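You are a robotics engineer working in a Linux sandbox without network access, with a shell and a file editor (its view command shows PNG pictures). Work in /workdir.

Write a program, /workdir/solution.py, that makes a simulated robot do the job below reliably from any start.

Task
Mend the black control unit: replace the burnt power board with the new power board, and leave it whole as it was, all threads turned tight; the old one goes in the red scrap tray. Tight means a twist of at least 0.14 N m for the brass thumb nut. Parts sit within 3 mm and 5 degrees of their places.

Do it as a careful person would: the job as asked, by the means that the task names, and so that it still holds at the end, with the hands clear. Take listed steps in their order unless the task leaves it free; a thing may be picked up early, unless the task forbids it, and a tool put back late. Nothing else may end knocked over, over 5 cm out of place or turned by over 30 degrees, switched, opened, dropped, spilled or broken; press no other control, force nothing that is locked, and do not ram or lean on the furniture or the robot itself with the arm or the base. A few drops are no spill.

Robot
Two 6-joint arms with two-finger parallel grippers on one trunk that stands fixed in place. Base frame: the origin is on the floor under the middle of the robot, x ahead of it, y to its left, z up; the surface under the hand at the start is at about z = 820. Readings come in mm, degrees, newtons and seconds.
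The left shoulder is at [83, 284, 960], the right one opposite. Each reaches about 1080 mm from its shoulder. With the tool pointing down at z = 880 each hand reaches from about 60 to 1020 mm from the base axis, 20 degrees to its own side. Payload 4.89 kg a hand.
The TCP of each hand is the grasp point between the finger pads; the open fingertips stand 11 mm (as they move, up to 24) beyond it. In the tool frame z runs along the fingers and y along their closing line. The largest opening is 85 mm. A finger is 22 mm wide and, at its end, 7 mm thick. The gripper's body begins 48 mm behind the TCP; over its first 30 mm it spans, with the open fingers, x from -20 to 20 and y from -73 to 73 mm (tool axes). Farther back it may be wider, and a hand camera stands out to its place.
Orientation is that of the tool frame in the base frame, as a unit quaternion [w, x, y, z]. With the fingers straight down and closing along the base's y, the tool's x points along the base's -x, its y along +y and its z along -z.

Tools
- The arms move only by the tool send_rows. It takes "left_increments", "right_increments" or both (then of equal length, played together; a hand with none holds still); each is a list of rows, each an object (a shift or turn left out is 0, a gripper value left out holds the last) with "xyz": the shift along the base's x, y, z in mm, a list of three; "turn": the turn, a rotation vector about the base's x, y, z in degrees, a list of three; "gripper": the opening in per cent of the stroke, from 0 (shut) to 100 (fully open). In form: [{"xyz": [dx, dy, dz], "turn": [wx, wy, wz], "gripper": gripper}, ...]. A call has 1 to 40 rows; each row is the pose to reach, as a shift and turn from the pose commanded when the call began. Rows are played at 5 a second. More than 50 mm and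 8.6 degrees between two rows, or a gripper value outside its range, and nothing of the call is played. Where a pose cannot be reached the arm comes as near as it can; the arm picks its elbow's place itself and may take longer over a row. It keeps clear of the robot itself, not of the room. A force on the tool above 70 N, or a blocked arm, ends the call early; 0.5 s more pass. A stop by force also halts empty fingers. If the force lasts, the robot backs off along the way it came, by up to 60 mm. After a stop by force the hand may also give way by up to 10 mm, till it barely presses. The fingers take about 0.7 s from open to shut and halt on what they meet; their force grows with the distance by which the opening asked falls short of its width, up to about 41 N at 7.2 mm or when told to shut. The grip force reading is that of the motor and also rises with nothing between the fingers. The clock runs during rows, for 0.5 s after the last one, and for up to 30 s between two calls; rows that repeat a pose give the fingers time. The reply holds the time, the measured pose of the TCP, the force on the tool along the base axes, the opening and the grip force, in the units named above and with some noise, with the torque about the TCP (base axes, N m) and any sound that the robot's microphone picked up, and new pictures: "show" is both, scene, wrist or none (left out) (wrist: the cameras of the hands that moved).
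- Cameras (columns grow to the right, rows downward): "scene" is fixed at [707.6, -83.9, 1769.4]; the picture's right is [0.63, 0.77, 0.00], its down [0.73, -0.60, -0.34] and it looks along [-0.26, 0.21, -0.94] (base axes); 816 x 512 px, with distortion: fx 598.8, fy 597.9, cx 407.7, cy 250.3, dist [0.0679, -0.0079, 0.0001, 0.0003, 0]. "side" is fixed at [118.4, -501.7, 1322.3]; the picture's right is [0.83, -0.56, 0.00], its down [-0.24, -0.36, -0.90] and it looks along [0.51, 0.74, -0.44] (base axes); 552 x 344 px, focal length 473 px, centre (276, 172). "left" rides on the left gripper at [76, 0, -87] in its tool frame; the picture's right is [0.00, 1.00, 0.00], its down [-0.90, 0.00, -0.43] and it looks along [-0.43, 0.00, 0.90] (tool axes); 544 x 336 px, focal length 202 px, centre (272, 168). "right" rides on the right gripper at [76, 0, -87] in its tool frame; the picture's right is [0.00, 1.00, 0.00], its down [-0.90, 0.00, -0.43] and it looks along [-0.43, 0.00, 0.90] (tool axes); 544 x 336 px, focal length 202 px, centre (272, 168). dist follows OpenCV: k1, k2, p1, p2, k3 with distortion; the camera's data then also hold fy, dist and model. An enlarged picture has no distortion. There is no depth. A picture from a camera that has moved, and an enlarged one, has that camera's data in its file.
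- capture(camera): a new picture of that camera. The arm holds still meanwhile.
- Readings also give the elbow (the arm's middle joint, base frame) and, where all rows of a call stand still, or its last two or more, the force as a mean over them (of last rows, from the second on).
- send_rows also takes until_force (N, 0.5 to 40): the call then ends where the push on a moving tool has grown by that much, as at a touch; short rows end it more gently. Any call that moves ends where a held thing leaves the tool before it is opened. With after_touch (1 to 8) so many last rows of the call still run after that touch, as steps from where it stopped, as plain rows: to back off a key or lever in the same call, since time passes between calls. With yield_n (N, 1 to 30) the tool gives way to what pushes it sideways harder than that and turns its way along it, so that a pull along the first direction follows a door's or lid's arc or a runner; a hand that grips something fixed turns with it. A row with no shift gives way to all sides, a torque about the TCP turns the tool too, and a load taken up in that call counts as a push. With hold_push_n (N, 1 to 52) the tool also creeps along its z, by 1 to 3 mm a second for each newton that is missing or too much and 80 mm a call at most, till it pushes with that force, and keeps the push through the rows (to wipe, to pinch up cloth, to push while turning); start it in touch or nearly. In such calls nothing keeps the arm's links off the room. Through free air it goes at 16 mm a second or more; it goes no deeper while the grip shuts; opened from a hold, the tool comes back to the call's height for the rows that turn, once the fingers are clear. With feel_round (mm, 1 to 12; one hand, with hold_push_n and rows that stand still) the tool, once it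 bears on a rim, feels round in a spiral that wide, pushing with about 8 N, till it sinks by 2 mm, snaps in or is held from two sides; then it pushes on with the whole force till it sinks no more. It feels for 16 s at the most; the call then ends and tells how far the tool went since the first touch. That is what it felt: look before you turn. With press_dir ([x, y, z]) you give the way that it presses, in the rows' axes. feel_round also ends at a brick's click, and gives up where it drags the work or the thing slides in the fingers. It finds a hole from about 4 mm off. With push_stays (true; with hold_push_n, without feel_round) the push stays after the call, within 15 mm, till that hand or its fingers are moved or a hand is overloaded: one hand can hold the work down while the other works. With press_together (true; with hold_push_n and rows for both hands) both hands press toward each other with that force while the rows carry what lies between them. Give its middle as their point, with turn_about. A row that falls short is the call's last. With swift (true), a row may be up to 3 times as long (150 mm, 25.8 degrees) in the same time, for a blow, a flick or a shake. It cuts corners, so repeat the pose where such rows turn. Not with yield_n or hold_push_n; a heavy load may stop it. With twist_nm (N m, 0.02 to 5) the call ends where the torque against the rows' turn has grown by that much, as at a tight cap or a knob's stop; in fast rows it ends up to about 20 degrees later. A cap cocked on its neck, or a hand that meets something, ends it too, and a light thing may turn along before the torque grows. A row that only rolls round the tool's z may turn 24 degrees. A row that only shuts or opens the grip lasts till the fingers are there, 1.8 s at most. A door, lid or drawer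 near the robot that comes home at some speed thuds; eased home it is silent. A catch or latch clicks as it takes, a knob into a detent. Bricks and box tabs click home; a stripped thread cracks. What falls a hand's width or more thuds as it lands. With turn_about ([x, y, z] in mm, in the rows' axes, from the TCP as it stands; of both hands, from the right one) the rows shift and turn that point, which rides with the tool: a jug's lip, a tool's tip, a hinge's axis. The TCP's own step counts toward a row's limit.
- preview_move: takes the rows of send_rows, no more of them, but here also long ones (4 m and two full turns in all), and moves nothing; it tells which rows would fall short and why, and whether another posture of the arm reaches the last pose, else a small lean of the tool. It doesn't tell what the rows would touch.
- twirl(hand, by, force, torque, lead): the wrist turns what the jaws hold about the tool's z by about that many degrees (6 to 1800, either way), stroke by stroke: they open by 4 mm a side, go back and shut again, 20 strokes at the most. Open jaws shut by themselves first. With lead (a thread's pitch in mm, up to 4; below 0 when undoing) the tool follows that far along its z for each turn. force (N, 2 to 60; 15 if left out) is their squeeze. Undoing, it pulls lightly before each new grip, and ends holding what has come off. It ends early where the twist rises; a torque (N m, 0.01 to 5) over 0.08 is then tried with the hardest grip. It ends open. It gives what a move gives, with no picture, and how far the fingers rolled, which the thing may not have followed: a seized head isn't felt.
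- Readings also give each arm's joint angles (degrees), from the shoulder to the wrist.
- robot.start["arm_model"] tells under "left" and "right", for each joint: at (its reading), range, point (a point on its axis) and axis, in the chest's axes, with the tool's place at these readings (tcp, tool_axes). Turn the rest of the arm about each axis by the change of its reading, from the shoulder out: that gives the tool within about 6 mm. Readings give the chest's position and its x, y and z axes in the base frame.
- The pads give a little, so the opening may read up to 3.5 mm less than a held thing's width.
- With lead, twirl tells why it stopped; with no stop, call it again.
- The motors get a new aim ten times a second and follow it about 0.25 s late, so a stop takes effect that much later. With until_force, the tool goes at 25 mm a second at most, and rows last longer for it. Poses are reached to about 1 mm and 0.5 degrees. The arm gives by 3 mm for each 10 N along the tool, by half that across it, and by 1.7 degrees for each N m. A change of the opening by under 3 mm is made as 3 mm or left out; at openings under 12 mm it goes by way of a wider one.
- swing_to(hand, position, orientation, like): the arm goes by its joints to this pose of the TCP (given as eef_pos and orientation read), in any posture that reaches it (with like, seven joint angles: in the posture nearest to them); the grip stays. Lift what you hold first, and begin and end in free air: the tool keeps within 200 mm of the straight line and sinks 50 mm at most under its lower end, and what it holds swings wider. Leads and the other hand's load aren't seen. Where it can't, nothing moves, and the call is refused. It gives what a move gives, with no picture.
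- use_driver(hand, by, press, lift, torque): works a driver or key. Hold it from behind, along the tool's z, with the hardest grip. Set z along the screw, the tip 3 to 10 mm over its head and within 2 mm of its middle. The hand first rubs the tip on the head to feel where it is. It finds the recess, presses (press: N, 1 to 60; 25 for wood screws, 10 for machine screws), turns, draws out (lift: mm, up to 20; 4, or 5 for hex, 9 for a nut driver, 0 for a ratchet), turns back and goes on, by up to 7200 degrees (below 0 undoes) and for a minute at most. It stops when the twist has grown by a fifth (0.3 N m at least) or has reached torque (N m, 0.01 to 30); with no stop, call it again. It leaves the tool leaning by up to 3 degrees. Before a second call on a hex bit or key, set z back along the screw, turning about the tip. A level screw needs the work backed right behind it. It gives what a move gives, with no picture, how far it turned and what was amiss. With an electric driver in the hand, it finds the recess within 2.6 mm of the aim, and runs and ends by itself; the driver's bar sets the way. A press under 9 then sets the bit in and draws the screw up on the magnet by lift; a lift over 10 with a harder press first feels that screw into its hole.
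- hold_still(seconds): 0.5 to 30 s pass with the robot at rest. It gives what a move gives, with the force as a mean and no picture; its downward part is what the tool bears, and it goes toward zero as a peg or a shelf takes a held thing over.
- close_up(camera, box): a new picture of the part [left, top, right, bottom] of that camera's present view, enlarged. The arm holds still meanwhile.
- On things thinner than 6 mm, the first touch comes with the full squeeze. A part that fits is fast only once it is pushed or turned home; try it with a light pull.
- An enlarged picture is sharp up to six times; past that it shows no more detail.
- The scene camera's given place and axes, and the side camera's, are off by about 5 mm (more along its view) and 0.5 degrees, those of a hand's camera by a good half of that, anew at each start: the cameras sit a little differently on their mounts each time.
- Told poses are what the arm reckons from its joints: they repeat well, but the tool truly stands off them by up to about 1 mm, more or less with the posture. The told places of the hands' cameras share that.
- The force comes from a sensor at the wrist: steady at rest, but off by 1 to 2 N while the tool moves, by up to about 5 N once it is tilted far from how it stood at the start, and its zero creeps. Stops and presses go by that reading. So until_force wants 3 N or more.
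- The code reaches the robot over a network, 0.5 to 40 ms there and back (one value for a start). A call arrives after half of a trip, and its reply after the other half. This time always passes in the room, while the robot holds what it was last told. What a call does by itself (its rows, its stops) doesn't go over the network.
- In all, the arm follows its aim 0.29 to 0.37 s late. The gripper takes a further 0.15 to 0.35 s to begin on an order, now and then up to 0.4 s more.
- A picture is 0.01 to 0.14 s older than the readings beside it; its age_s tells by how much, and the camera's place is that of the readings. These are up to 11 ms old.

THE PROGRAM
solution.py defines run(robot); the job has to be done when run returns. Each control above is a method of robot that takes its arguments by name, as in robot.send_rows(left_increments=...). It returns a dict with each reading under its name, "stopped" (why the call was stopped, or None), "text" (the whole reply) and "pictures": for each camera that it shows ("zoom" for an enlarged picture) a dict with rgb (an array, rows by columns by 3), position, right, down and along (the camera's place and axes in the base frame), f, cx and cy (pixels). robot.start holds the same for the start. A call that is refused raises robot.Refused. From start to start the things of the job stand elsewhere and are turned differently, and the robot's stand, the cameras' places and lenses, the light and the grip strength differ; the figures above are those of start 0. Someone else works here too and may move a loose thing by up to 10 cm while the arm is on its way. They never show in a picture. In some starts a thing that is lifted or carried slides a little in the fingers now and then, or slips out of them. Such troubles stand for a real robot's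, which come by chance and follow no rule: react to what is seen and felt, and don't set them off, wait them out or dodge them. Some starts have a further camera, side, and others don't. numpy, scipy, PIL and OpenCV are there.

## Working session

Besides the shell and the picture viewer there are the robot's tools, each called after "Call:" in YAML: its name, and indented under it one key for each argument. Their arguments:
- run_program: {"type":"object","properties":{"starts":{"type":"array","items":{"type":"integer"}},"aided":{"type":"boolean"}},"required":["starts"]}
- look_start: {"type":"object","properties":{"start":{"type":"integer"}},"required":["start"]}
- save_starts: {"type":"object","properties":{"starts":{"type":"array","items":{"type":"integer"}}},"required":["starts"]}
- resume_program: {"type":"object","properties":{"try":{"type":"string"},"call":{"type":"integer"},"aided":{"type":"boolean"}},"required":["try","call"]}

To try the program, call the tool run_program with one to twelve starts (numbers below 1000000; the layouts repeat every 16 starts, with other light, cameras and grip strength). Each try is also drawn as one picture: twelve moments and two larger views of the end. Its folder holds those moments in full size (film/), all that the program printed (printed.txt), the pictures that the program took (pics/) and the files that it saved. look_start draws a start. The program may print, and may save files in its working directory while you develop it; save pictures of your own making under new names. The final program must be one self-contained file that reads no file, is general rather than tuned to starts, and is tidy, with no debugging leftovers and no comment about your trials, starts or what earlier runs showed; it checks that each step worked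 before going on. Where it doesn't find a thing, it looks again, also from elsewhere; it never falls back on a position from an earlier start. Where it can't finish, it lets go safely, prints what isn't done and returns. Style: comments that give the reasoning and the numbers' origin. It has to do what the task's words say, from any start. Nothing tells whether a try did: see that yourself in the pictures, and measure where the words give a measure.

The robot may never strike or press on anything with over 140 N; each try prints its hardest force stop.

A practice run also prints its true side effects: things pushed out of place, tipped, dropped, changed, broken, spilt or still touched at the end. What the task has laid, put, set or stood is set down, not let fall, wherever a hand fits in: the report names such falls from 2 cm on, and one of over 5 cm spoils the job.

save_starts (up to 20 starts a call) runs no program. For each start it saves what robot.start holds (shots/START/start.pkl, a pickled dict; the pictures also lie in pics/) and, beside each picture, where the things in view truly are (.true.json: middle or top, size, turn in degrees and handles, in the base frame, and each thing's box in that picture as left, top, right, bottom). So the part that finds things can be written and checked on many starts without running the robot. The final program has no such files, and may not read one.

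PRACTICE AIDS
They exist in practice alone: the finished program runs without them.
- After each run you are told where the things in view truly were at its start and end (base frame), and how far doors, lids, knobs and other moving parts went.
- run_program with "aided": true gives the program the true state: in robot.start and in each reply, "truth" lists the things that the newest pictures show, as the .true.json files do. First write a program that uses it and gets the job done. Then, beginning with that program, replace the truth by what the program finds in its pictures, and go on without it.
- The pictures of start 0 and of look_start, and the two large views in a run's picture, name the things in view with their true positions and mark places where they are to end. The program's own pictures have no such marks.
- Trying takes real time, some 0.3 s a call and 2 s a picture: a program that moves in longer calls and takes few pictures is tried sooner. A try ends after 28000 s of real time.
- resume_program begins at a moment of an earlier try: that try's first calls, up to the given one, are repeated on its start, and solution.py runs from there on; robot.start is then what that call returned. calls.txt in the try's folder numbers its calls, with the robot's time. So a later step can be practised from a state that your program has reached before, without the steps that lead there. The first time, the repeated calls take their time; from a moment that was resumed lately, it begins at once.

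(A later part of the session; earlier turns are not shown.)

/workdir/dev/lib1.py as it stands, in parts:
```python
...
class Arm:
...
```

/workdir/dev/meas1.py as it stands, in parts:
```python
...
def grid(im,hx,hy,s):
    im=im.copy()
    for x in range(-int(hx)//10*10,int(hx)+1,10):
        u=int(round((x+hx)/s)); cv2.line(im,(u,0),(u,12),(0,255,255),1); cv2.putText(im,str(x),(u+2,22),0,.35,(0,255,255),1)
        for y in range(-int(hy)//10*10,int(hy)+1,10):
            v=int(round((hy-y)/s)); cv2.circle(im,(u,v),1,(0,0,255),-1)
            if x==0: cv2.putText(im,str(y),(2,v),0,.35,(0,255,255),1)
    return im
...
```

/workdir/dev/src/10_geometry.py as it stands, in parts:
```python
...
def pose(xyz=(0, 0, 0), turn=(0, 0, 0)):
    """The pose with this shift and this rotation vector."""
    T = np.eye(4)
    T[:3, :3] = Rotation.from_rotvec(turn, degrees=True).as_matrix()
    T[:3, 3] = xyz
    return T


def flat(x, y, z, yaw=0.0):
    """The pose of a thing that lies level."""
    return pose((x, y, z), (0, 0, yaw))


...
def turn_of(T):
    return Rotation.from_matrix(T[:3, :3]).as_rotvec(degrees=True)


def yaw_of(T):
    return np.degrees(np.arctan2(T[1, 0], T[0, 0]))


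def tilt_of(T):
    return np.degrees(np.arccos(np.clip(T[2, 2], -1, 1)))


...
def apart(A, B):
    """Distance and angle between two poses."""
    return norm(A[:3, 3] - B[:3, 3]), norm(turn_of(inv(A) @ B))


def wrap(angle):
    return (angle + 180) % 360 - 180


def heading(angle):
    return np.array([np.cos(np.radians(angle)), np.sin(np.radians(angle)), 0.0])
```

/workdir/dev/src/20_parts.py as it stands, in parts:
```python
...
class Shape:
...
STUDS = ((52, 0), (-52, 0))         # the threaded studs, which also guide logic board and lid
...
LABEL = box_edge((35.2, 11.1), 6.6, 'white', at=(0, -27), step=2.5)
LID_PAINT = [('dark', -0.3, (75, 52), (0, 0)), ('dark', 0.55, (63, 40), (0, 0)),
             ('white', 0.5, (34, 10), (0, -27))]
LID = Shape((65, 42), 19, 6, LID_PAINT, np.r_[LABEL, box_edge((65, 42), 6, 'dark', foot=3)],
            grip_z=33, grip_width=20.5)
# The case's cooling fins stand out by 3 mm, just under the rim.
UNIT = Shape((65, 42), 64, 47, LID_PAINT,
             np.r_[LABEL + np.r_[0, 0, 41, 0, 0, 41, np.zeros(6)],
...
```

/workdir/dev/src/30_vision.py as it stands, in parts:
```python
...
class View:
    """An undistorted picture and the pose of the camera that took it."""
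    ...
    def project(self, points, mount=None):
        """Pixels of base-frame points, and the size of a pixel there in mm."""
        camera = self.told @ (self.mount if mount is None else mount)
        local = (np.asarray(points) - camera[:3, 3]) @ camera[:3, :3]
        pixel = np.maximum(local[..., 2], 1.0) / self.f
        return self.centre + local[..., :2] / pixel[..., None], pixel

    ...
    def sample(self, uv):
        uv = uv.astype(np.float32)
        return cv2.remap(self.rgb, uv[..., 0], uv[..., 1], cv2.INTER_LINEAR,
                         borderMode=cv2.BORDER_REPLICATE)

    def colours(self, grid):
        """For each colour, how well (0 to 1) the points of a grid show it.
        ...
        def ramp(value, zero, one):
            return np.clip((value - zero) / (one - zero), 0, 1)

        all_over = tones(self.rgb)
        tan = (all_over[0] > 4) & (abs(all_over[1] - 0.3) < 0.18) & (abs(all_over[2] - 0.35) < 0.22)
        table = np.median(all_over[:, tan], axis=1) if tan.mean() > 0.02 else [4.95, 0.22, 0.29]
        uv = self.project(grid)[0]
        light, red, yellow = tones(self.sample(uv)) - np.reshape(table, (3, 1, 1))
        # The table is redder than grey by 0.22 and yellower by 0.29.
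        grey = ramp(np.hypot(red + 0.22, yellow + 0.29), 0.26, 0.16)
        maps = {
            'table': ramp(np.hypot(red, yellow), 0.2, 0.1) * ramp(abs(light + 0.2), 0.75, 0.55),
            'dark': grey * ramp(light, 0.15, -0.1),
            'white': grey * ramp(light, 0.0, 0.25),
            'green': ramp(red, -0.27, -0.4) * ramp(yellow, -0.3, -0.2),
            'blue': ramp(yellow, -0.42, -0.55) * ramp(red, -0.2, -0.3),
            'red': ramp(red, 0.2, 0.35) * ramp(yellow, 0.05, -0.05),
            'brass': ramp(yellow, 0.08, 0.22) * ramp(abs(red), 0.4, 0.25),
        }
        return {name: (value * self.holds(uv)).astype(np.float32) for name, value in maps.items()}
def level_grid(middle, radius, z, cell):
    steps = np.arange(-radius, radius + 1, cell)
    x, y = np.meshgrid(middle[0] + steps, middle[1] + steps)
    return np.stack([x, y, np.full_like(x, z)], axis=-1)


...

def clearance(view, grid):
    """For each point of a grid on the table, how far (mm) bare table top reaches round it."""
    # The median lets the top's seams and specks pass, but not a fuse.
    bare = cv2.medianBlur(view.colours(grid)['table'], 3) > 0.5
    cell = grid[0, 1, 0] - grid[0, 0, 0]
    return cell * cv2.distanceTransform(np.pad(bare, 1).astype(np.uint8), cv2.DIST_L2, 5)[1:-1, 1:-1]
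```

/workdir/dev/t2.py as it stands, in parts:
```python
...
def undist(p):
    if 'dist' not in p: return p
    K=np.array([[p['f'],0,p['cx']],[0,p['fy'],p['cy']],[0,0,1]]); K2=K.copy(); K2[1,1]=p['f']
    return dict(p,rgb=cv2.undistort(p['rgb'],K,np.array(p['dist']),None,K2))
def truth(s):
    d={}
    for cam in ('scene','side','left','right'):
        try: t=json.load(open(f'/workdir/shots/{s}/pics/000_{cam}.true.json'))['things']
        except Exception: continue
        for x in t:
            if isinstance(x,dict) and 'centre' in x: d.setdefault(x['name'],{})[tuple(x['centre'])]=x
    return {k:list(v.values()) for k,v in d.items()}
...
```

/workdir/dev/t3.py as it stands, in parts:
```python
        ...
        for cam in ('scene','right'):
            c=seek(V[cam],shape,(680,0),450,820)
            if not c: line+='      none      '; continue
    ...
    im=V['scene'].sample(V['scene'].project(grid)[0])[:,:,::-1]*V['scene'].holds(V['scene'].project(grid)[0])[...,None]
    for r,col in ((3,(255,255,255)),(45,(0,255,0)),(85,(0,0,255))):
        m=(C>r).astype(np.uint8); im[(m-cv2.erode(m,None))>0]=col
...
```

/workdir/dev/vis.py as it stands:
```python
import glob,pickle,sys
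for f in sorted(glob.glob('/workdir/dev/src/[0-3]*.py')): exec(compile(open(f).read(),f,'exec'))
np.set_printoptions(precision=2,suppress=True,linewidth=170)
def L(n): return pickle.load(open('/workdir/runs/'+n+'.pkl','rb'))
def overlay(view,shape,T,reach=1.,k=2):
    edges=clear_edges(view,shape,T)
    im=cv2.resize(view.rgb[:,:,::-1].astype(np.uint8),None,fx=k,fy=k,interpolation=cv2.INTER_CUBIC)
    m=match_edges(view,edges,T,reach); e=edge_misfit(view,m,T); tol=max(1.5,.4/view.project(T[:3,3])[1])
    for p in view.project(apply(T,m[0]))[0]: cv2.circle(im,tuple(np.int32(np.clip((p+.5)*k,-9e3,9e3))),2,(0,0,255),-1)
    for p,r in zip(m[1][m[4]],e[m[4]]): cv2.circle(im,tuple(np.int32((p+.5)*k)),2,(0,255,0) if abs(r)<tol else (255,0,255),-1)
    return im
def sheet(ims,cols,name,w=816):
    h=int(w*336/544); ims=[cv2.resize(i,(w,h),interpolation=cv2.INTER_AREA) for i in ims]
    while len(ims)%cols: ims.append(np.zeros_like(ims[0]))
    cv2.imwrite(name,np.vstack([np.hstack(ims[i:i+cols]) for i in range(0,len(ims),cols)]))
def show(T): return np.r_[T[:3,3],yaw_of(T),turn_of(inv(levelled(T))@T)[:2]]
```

View /workdir/dev/a.png

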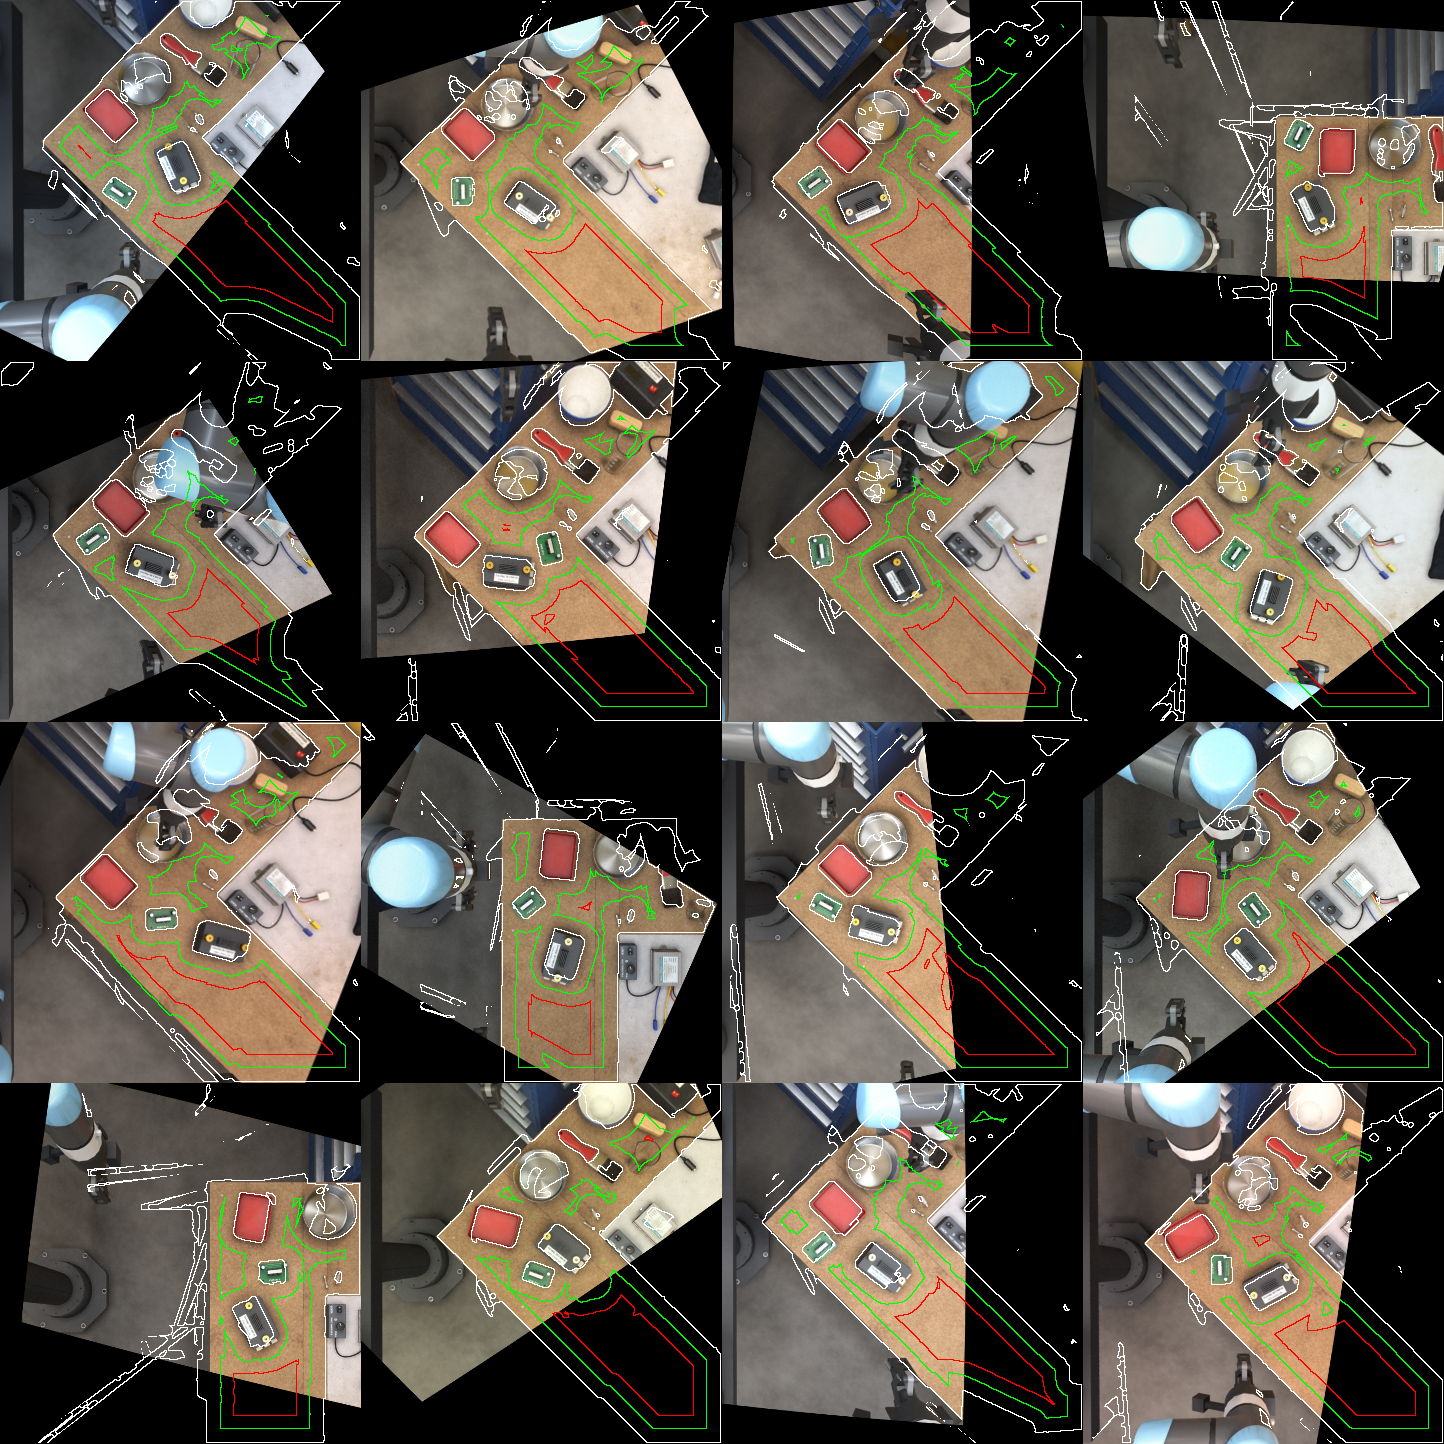

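```bash
cd /workdir; python - <<'EOF'
s=open('dev/src/20_parts.py').read()
a=s.index("LID_PAINT = "); b=s.index("LID = Shape")
s=s[:a]+"""LID_PAINT = [('table', 0.25, (80, 57), (0, 0)), ('dark', 0.0, (69, 47), (0, 0)),
             ('dark', 0.25, (63, 40), (0, 0)), ('dark', 0.25, (63, 11), (0, -27)),
             ('dark', 0.0, (39, 14), (0, -27)), ('white', 0.3, (34, 10), (0, -27))]
"""+s[b:]
s=s.replace("UNIT = Shape((65, 42), 64, 47, LID_PAINT,","UNIT = Shape((65, 42), 64, 47, LID_PAINT + [('brass', 0.2, (13, 13), stud) for stud in STUDS],")
open('dev/src/20_parts.py','w').write(s)
s=open('dev/src/30_vision.py').read()
a=s.index("def clearance")
s=s[:a]+'''def clearance(view, grid):
    """For each point of a grid on the table, how far (mm) bare table top reaches round it."""
    uv, pixel = view.project(grid)
    cell = grid[0, 1, 0] - grid[0, 0, 0]
    # Seen coarsely or at a flat angle, a small thing such as a fuse would be missed.
    rise = view.told[2, 3] - grid[..., 2]
    sharp = pixel * norm(grid - view.told[:3, 3], axis=-1) / np.maximum(rise, 1) < 3.5
    bare = sharp & (view.colours(grid)['table'] > 0.6)
    return cell * cv2.distanceTransform(np.pad(bare, 1).astype(np.uint8), cv2.DIST_L2, 5)[1:-1, 1:-1]
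'''
s=s.replace("ramp(np.hypot(red, yellow), 0.2, 0.1) * ramp(abs(light + 0.2), 0.75, 0.55)","ramp(np.hypot(red, yellow), 0.19, 0.09) * ramp(abs(light + 0.2), 0.72, 0.52)")
open('dev/src/30_vision.py','w').write(s)
EOF
sed -i "s/(('control unit lid',UNIT),.*TRAY)):/(('control unit lid',UNIT),('control unit lid',LID)):/; s/seek(V\[cam\],shape,(680,0),450,820)/seek(V[cam],shape,(680,0),450,820 if shape is UNIT else 861)/; s/(45,(0,255,0))/(60,(0,255,0))/" dev/t3.py; python dev/t3.py
```

```text
 0 | 1.25/0.68   1    3 1.13/0.76   3    3 | 0.98/0.68   3    3 0.89/0.77   2    3 5.5
 1 | 1.03/0.71   3    3 1.06/0.75   1   -5 | 1.00/0.70   3    3 0.91/0.75   2   -5 5.6
 2 | 1.10/0.72   8    1 1.15/0.76   4   -7 | 0.99/0.72  10    1 0.94/0.76   3    1 5.8
 3 | 1.24/0.67   5    1 0.81/0.74   4    9 | 0.97/0.67   8    1 0.73/0.73  51  177 5.7
 4 | 1.06/0.71   7    4 1.11/0.73   4   -4 | 0.98/0.72   9    4 0.92/0.73   6   -4 5.5
 5 | 1.21/0.77   4   -1 1.10/0.74   5   -1 | 0.96/0.73   1   -1 0.90/0.74   5   -1 5.8
 6 | 1.19/0.80   9   -4 1.11/0.79   3    4 | 0.93/0.80   8    4 0.89/0.79   4    4 5.8
 7 | 1.14/0.74   8    4 1.18/0.74   3    4 | 0.91/0.74  15   -4 0.94/0.74   8   -4 5.7
 8 | 1.23/0.76  11   -1 1.06/0.73   6   -1 | 0.95/0.77   8   -1 0.91/0.72  49  175 5.7
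 9 | 1.01/0.63   9    2 0.79/0.78 223  -70 | 0.99/0.63   9    2 0.79/0.73 220  -70 5.6
10 | 1.12/0.75  10    0 0.96/0.73   2    8 | 0.99/0.75  10    0 0.80/0.71   4    0 5.8
11 | 1.19/0.75   3   -0 1.10/0.74   4   -0 | 1.00/0.74   3   -0 0.89/0.75   1   -0 6.0
12 | 1.08/0.75  10   -1 0.73/0.69   9  -17 | 1.00/0.75  10   -1 0.70/0.69  45 -161 6.2
13 | 1.12/0.61   4   -1 1.07/0.73   4   -1 | 0.98/0.61   7   -1 0.88/0.72  52 -177 6.1
14 | 1.01/0.71   6   -2 1.15/0.77   6   -2 | 0.99/0.71   6   -2 0.93/0.77   4   -2 5.8
15 | 1.01/0.75  13   -4 1.12/0.76   4   -4 | 0.99/0.76  13   -4 0.91/0.76   3    4 5.8
```

View /workdir/dev/a.png

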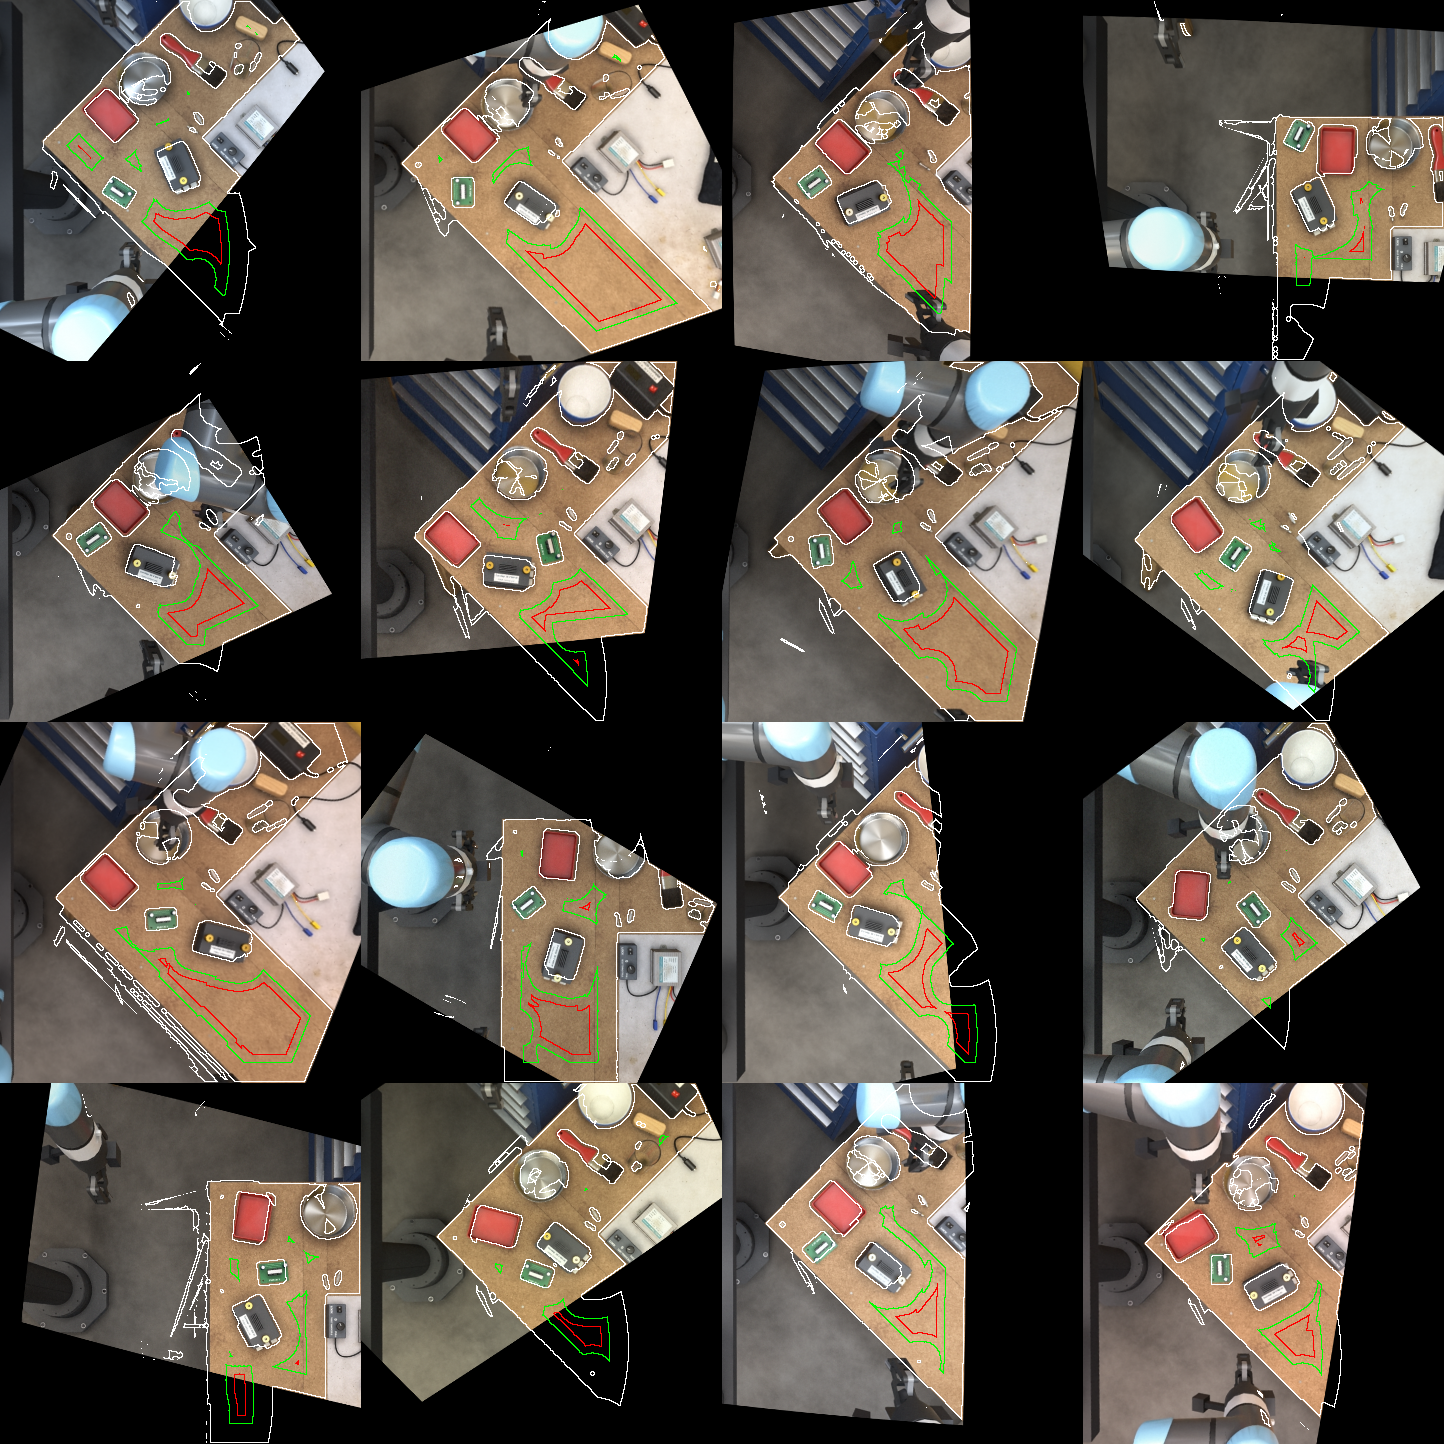

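```bash
cd /workdir; cat > dev/e12.py <<'EOF'
import time
def run(robot):
    print('wall',time.time())
    A=Arm(robot,'right')
    for cam,p in robot.start['pictures'].items():
        h,w=p['rgb'].shape[:2]
        if cam in('scene','right'):
            o=robot.close_up(camera=cam,box=[0,0,w,h]); z=o['pictures']['zoom']; print(cam,z['rgb'].shape,z['f'],z['cx'],z['cy'],p['f'],p['cx'],p['cy'],list(o))
    for xyz,turn in (([0,0,10],[0,0,23]),([0,0,-10],[0,0,-23]),([1,0,0],[0,0,23]),([3,0,0],[0,0,-23]),([10,0,0],[0,0,23]),([-30,0,0],[0,0,-23]),([0,0,0],[.3,0,23]),([0,0,0],[-1,0,-23]),([0,0,0],[3,0,23])):
        try: robot.send_rows(right_increments=[dict(xyz=xyz,turn=turn)]); print('ok',xyz,turn)
        except robot.Refused as e: print('refused',xyz,turn,str(e)[:200])
    print('wall',time.time())
EOF
cat dev/lib1.py dev/e12.py > solution.py
```

```text
(no output)
```

Call:
run_program:
  starts: [0,1,2]

```text
start 0: the program ran to its end; ended at 4 s after 11 calls; force stops 0; side effects: none; picture: runs/013_start0/film.png
truly, at the start (base frame, mm): control unit case middle [671.0, 37.0, 850.0], turned -67.0 degrees; new power board middle [493.0, -34.0, 831.0], turned -34.0 degrees; control unit lid middle [668.0, 43.0, 870.0], turned -67.0 degrees; brass thumb nut middle [647.0, 91.0, 875.0], turned -67.0 degrees; brass thumb nut middle [689.0, -5.0, 875.0], turned -67.0 degrees; ctl scrap top [469.0, 194.0, 824.0], turned -47.0 degrees; steel parts dish middle [573.0, 290.0, 841.0], turned -45.0 degrees; soft paint brush middle [714.0, 361.0, 828.0], turned -37.0 degrees; red scrap tray middle [469.0, 194.0, 831.0], turned -47.0 degrees; wash bowl middle [753.0, 499.0, 854.0], turned -45.0 degrees; smoky glass fuse middle [734.0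, 186.0, 825.0], turned -59.0 degrees; clear glass fuse middle [716.0, 153.0, 825.0], turned -33.0 degrees; lab beaker middle [863.0, 340.0, 867.0], turned -45.0 degrees; power lock switch middle [795.0, 115.0, 853.0], turned to -13.0 degrees (shut -13.0, open 13.0); scrubbing brush middle [887.0, 442.0, 837.0], turned -25.0 degrees
truly, at the end (base frame, mm): control unit case middle [671.0, 37.0, 850.0], turned -67.0 degrees; new power board middle [493.0, -34.0, 831.0], turned -34.0 degrees; control unit lid middle [668.0, 43.0, 870.0], turned -67.0 degrees; brass thumb nut middle [647.0, 91.0, 875.0], turned -67.0 degrees; brass thumb nut middle [689.0, -5.0, 875.0], turned -67.0 degrees; ctl scrap top [469.0, 194.0, 824.0], turned -47.0 degrees; steel parts dish middle [573.0, 290.0, 841.0], turned -45.0 degrees; soft paint brush middle [714.0, 361.0, 828.0], turned -37.0 degrees; red scrap tray middle [469.0, 194.0, 831.0], turned -47.0 degrees; wash bowl middle [753.0, 499.0, 854.0], turned -45.0 degrees; smoky glass fuse middle [734.0, 186.0, 825.0], turned -59.0 degrees; clear glass fuse middle [716.0, 153.0, 825.0], turned -33.0 degrees; lab beaker middle [863.0, 340.0, 867.0], turned -45.0 degrees; power lock switch middle [795.0, 115.0, 853.0], turned to -13.0 degrees (shut -13.0, open 13.0); scrubbing brush middle [887.0, 442.0, 837.0], turned -25.0 degrees
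truly, parts that move: power lock switch turns from -13 (shut) to 13 (open) degrees: -13 at the start, -13 to -13 on the way, -13 at the end
wall 1798133530.4613903
scene (510, 816, 3) 602.7 407.8 249.4 598.8 407.7 250.3 ['stopped', 'text', '1.01 times; it has an f, cx and cy of its own', 'pictures']
right (336, 544, 3) 202.1 272.0 168.0 202.1 272.0 168.0 ['stopped', 'text', '1.00 times; it has an f, cx and cy of its own', 'pictures']
refused [0, 0, 10] [0, 0, 23] row 1 steps farther than a row can; nothing moved
refused [0, 0, -10] [0, 0, -23] row 1 steps farther than a row can; nothing moved
ok [1, 0, 0] [0, 0, 23]
refused [3, 0, 0] [0, 0, -23] row 1 steps farther than a row can; nothing moved
refused [10, 0, 0] [0, 0, 23] row 1 steps farther than a row can; nothing moved
refused [-30, 0, 0] [0, 0, -23] row 1 steps farther than a row can; nothing moved
ok [0, 0, 0] [0.3, 0, 23]
ok [0, 0, 0] [-1, 0, -23]
ok [0, 0, 0] [3, 0, 23]
wall 1798133536.607902

start 1: the program ran to its end; ended at 3 s after 11 calls; force stops 0; side effects: none; picture: runs/013_start1/film.png
truly, at the start (base frame, mm): control unit case middle [650.0, -72.0, 850.0], turned -35.0 degrees; new power board middle [447.0, -32.0, 831.0], turned 91.0 degrees; control unit lid middle [645.0, -69.0, 870.0], turned -35.0 degrees; brass thumb nut middle [602.0, -39.0, 875.0], turned -35.0 degrees; brass thumb nut middle [687.0, -98.0, 875.0], turned -35.0 degrees; ctl scrap top [467.0, 134.0, 824.0], turned -45.0 degrees; steel parts dish middle [573.0, 219.0, 841.0], turned -45.0 degrees; soft paint brush middle [714.0, 290.0, 828.0], turned -37.0 degrees; red scrap tray middle [467.0, 134.0, 831.0], turned -45.0 degrees; smoky glass fuse middle [735.0, 115.0, 825.0], turned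 -59.0 degrees; clear glass fuse middle [716.0, 82.0, 825.0], turned -33.0 degrees; wash bowl middle [753.0, 428.0, 854.0], turned -45.0 degrees; lab beaker middle [863.0, 269.0, 867.0], turned -45.0 degrees; power lock switch middle [795.0, 44.0, 853.0], turned to -13.0 degrees (shut -13.0, open 13.0); throttle knob middle [829.0, 9.0, 860.0], turned to 0.0 degrees (shut 0.0, open 230.0); scrubbing brush middle [887.0, 371.0, 837.0], turned -25.0 degrees
truly, at the end (base frame, mm): control unit case middle [650.0, -72.0, 850.0], turned -35.0 degrees; new power board middle [447.0, -32.0, 831.0], turned 91.0 degrees; control unit lid middle [645.0, -69.0, 870.0], turned -35.0 degrees; brass thumb nut middle [602.0, -39.0, 875.0], turned -35.0 degrees; brass thumb nut middle [687.0, -98.0, 875.0], turned -35.0 degrees; ctl scrap top [467.0, 134.0, 824.0], turned -45.0 degrees; steel parts dish middle [573.0, 219.0, 841.0], turned -45.0 degrees; soft paint brush middle [714.0, 290.0, 828.0], turned -37.0 degrees; red scrap tray middle [467.0, 134.0, 831.0], turned -45.0 degrees; smoky glass fuse middle [735.0, 115.0, 825.0], turned -59.0 degrees; clear glass fuse middle [716.0, 82.0, 825.0], turned -33.0 degrees; wash bowl middle [753.0, 428.0, 854.0], turned -45.0 degrees; lab beaker middle [863.0, 269.0, 867.0], turned -45.0 degrees; power lock switch middle [795.0, 44.0, 853.0], turned to -13.0 degrees (shut -13.0, open 13.0); throttle knob middle [829.0, 9.0, 860.0], turned to 0.0 degrees (shut 0.0, open 230.0); scrubbing brush middle [887.0, 371.0, 837.0], turned -25.0 degrees
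truly, parts that move: power lock switch turns from -13 (shut) to 13 (open) degrees: -13 at the start, -13 to -13 on the way, -13 at the end; throttle knob turns from 0 (shut) to 230 (open) degrees: 0 at the start, 0 to 0 on the way, 0 at the end
wall 1798133531.5240984
scene (510, 816, 3) 534.0 407.8 249.4 528.9 407.7 250.3 ['stopped', 'text', '1.01 times; it has an f, cx and cy of its own', 'pictures']
right (336, 544, 3) 202.1 272.0 168.0 202.1 272.0 168.0 ['stopped', 'text', '1.00 times; it has an f, cx and cy of its own', 'pictures']
refused [0, 0, 10] [0, 0, 23] row 1 steps farther than a row can; nothing moved
refused [0, 0, -10] [0, 0, -23] row 1 steps farther than a row can; nothing moved
ok [1, 0, 0] [0, 0, 23]
refused [3, 0, 0] [0, 0, -23] row 1 steps farther than a row can; nothing moved
refused [10, 0, 0] [0, 0, 23] row 1 steps farther than a row can; nothing moved
refused [-30, 0, 0] [0, 0, -23] row 1 steps farther than a row can; nothing moved
ok [0, 0, 0] [0.3, 0, 23]
ok [0, 0, 0] [-1, 0, -23]
ok [0, 0, 0] [3, 0, 23]
wall 1798133537.1474426

start 2: the program ran to its end; ended at 4 s after 11 calls; force stops 0; side effects: none; picture: runs/013_start2/film.png
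truly, at the start (base frame, mm): control unit case middle [562.0, -63.0, 850.0], turned 23.0 degrees; new power board middle [420.0, -5.0, 831.0], turned -144.0 degrees; control unit lid middle [556.0, -65.0, 870.0], turned 23.0 degrees; brass thumb nut middle [509.0, -86.0, 875.0], turned 23.0 degrees; brass thumb nut middle [604.0, -45.0, 875.0], turned 23.0 degrees; ctl scrap top [502.0, 99.0, 824.0], turned -45.0 degrees; steel parts dish middle [608.0, 184.0, 841.0], turned -45.0 degrees; red scrap tray middle [502.0, 99.0, 831.0], turned -45.0 degrees; soft paint brush middle [750.0, 255.0, 828.0], turned -37.0 degrees
truly, at the end (base frame, mm): control unit case middle [562.0, -63.0, 850.0], turned 23.0 degrees; new power board middle [420.0, -5.0, 831.0], turned -144.0 degrees; control unit lid middle [556.0, -65.0, 870.0], turned 23.0 degrees; brass thumb nut middle [509.0, -86.0, 875.0], turned 23.0 degrees; brass thumb nut middle [604.0, -45.0, 875.0], turned 23.0 degrees; ctl scrap top [502.0, 99.0, 824.0], turned -45.0 degrees; steel parts dish middle [608.0, 184.0, 841.0], turned -45.0 degrees; red scrap tray middle [502.0, 99.0, 831.0], turned -45.0 degrees; soft paint brush middle [750.0, 255.0, 828.0], turned -37.0 degrees
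wall 1798133528.8182828
scene (510, 816, 3) 690.7 407.8 249.3 688.3 407.7 250.3 ['stopped', 'text', '1.00 times; it has an f, cx and cy of its own', 'pictures']
right (336, 544, 3) 202.1 272.0 168.0 202.1 272.0 168.0 ['stopped', 'text', '1.00 times; it has an f, cx and cy of its own', 'pictures']
refused [0, 0, 10] [0, 0, 23] row 1 steps farther than a row can; nothing moved
refused [0, 0, -10] [0, 0, -23] row 1 steps farther than a row can; nothing moved
ok [1, 0, 0] [0, 0, 23]
refused [3, 0, 0] [0, 0, -23] row 1 steps farther than a row can; nothing moved
refused [10, 0, 0] [0, 0, 23] row 1 steps farther than a row can; nothing moved
refused [-30, 0, 0] [0, 0, -23] row 1 steps farther than a row can; nothing moved
ok [0, 0, 0] [0.3, 0, 23]
ok [0, 0, 0] [-1, 0, -23]
ok [0, 0, 0] [3, 0, 23]
wall 1798133534.8055801
```

```bash
cd /workdir; cat > dev/src/40_arm.py <<'EOF'


# ----------------------------------------------------------------------------
# Moving.
# ----------------------------------------------------------------------------

DOWN = pose(turn=(0, 180, 0))       # fingers straight down, the camera toward -x
OPEN = 85.0                         # largest opening
FINGERTIP = 24.0                    # how far nearly shut fingers reach beyond the TCP
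WRIST_TURN = 166.0                  # the wrist's last joint ends at 175 degrees either way


class GiveUp(Exception):
    """The job cannot go on; the message says why."""


class Arm:
    """One arm with its hand and camera. Poses are those of the tool."""

    def __init__(self, robot, name, readings):
        self.robot, self.name, self.readings = robot, name, readings
        self.side = 1 if name == 'right' else -1
        self.base = np.add(robot.start['chest position'], robot.start['arm_model'][name]['point'][0])
        self.aim = self.tool        # the commanded pose, from which rows count
        self.lens = inv(self.tool) @ View(robot.start['pictures'][name]).told
        self.mount = np.eye(4)

    def read(self, key):
        return np.array(self.readings[f'{self.name}_{key}'], float)

    @property
    def tool(self):
        w, x, y, z = self.read('orientation')
        return pose(self.read('eef_pos'), Rotation.from_quat([x, y, z, w]).as_rotvec(degrees=True))

    def bearing(self, point):
        """Direction of the plane that the arm bends in, which passes 134 mm outside its wrist."""
        x, y = point[:2] - self.base[:2]
        return np.degrees(np.arctan2(y, x) - self.side * np.arcsin(134 / max(np.hypot(x, y), 135)))

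    def split(self, T):
        """A pose as x, y, z, lean about x and y, and the wrist's turn from its middle."""
        axis = np.cross(-UP, T[:3, 2])
        lean = axis / (norm(axis) + 1e-12) * (180 - tilt_of(T))
        yaw = yaw_of(pose(turn=-lean) @ T @ DOWN)
        return np.r_[T[:3, 3], lean[:2], wrap(yaw - self.bearing(T[:3, 3]))]

    def join(self, values):
        point, lean, turn = values[:3], values[3:5], values[5]
        return pose(point, (*lean, 0)) @ flat(0, 0, 0, turn + self.bearing(point)) @ DOWN

    def upright(self, point, turn=0.0):
        return self.join(np.r_[point, 0, 0, turn])

    def joints(self, T):
        """Where elbow, the three wrist joints and the TCP are at T, or None if it is out of reach.

        The link lengths are those of arm_model; 8 mm of the full stretch are kept in hand.
        """
        third = T[:3, 3] - 242 * T[:3, 2]
        inward = heading(self.bearing(third) + 90 * self.side)
        link = self.side * np.cross(T[:3, 2], inward)
        second = third - 100 * link / norm(link)
        first = second - 134 * inward
        line = first - self.base
        length = norm(line)
        if not 200 < length < 425 + 392 - 8 or abs(self.split(T)[5]) > WRIST_TURN + 2:
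            return None
        part = (length ** 2 + 425 ** 2 - 392 ** 2) / (2 * length)
        over = self.side * np.cross(line, inward) * np.sqrt(425 ** 2 - part ** 2)
        return np.array([self.base + (line * part + over) / length, first, second, third, T[:3, 3]])

    def reaches(self, *poses):
        return all(self.joints(T) is not None for T in poses)

    def path(self, start, end, step=45.0, roll=22.0):
        """Poses on the straight way to end that keep the wrist within its range."""
        a, b = self.split(start), self.split(end)
        spin = b[5] + self.bearing(b[:3]) - a[5] - self.bearing(a[:3])
        count = max(1, norm(b[:3] - a[:3]) / step, abs(spin) / roll + norm(b[3:5] - a[3:5]) / 8)
        return [self.join(values) for values in np.linspace(a, b, int(np.ceil(count)) + 1)[1:]]

    def play(self, steps, **options):
        """Send poses, each with an opening in mm or None, as one call; returns its reply."""
        rows = []
        for T, opening in steps:
            rows.append({'xyz': (T - self.aim)[:3, 3].tolist(),
                         'turn': turn_of(T @ inv(self.aim)).tolist()})
            if opening is not None:
                rows[-1]['gripper'] = 100 * opening / OPEN
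        reply = self.robot.send_rows(**{f'{self.name}_increments': rows}, **options)
        self.readings.update(reply)
        self.aim = self.tool if reply['stopped'] or 'hold_push_n' in options else steps[-1][0]
        return reply

    def move(self, T, opening=None, step=45.0):
        """A move through free air; the last pose is repeated so that the arm has come to rest."""
        for _ in range(3):
            # swift only lets the wrist roll at its usual speed while the hand travels.
            steps = [(P, opening) for P in self.path(self.aim, T, step) + [T]]
            reply = self.play(steps[:40], swift=True)
            distance, angle = apart(self.tool, T)
            if reply['stopped'] and 'held thing' not in reply['stopped']:
                break
            if distance < 2.5 and angle < 1.5:
                return
            self.aim = self.tool
        raise GiveUp(f'the {self.name} arm did not get where it was sent ({reply["stopped"]})')

    def settle(self, T):
        """Move to T and take out what the arm's friction and earlier stops have left over."""
        self.move(T)
        for _ in range(2):
            distance, angle = apart(self.tool, T)
            if distance < 0.25 and angle < 0.2:
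                break
            self.aim = self.tool
            self.move(T)

    def feel(self, T, gently, force=4.0):
        """Move to T until something is touched, the last gently mm at 10 mm/s; tells if so.

        A stop takes a third of a second, in which the push grows by 3 N for each mm.
        """
        share = min(1.0, gently / (apart(self.aim, T)[0] + 1e-9))
        near = self.join(share * self.split(self.aim) + (1 - share) * self.split(T))
        poses = self.path(self.aim, near, 5, 8) + self.path(near, T, 2, 8)
        return bool(self.play([(P, None) for P in poses + [T]], until_force=force)['stopped'])

    def set_fingers(self, opening):
        self.play([(self.aim, opening), (self.aim, None)])

    def holds(self, shape):
        """The opening may read 3.5 mm less than what it holds, and more if that lies askew."""
        return -4.0 < self.read('gripper_width') - shape.grip_width < 3.5


def gap(a, b):
    """Least distance between two chains of points, such as two arms' joints."""
    a, b = (np.linspace(chain[:-1], chain[1:], 12).reshape(-1, 3) for chain in (a, b))
    return norm(a[:, None] - b, axis=-1).min()
EOF
cat > dev/t4.py <<'EOF'
exec(open('/workdir/dev/t2.py').read().split("if __name__")[0])
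exec(open('/workdir/dev/src/40_arm.py').read())
class R: pass
def arms(s):
    r=R(); r.start=pickle.load(open(f'shots/{s}/start.pkl','rb')); return Arm(r,'right',r.start),Arm(r,'left',r.start)
A,B=arms(15)
for a in (A,B): print(a.joints(a.tool)[:4]-[0,0,960],a.read('elbow')-[0,0,960],a.split(a.tool),a.read('joint angles')[-1],a.lens[:3,3])
def hold(C,end): return C@flat(0,0,0,end)@pose((-48,0,63),(0,-50,0))@DOWN
ims=[]
for s in range(16):
    t=truth(s); x=t['control unit lid'][0]; C=flat(*x['centre'][:2],820,x['yaw']); line=f'{s:2d}'
    d=pickle.load(open(f'shots/{s}/start.pkl','rb')); v=View(undist(d['pictures']['scene']))
    grid=level_grid((600,100),540,1000,3.); uv=v.project(grid)[0]; im=np.ascontiguousarray((v.sample(uv)*v.holds(uv)[...,None])[:,:,::-1].astype(np.uint8))
    for end in (0,180):
        H=hold(C,end); J=B.joints(H); Js=A.joints(C@flat(0,0,56,end+180)@DOWN)
        line+=' | '+('L-- ' if J is None else f'K{J[1].round()} Vz{J[2,2]:.0f} ')+('R--' if Js is None else '')
        if J is not None and Js is not None: line+='gap %.0f'%gap(J[:4],Js)
        if J is not None: cv2.polylines(im,[np.int32((J[:,:2]-[60,-440])/3)],False,(0,255,0) if end==0 else (0,0,255),2)
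    print(line); ims.append(im[::-1])
cv2.imwrite('dev/a.png',np.vstack([np.hstack(ims[i:i+4]) for i in range(0,16,4)]))
EOF
python dev/t4.py
```

```text
[[ 128.27 -418.54  419.68]
 [ 515.89 -409.1   362.  ]
 [ 512.63 -275.14  362.  ]
 [ 612.6  -272.7   362.  ]] [ 128.1 -411.2  419.9] [ 612.6 -272.7 1080.     0.    -0.    -1.4] 1.4 [ 75.8  -0.1 -87.1]
[[ 94.11 411.1  423.74]
 [473.11 314.45 449.8 ]
 [440.   184.61 449.8 ]
 [536.9  159.9  449.8 ]] [ 92.1 403.7 424. ] [ 536.9   159.9  1167.8    -0.     -0.     14.19] 14.3 [ 75.9    1.15 -87.  ]
 0 | K[496. 396. 992.] Vz992 gap 234 | L-- 
 1 | K[458. 214. 962.] Vz962 gap 209 | L-- 
 2 | K[ 388.    2. 1009.] Vz1009 R-- | K[ 745.  178. 1105.] Vz1105 gap 185
 3 | K[681. 282. 980.] Vz980 gap 234 | L-- 
 4 | K[400. 155. 964.] Vz964 gap 189 | L-- 
 5 | K[386.  79. 971.] Vz971 gap 170 | L-- 
 6 | K[523. 251. 971.] Vz971 gap 234 | L-- 
 7 | K[ 712.  221. 1041.] Vz1041 gap 234 | L-- 
 8 | K[573.  89. 964.] Vz964 gap 172 | L-- 
 9 | K[ 752.  233. 1040.] Vz1040 gap 234 | L-- 
10 | K[396. 141. 965.] Vz965 gap 184 | L-- 
11 | K[485. 168. 963.] Vz963 gap 219 | L-- 
12 | K[765. 190. 974.] Vz974 gap 234 | L-- 
13 | K[513. 341. 966.] Vz966 gap 225 | L-- 
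14 | K[408. 286. 963.] Vz963 gap 224 | L-- 
15 | K[ 519.  -24. 1004.] Vz1004 R-- | L-- 
```

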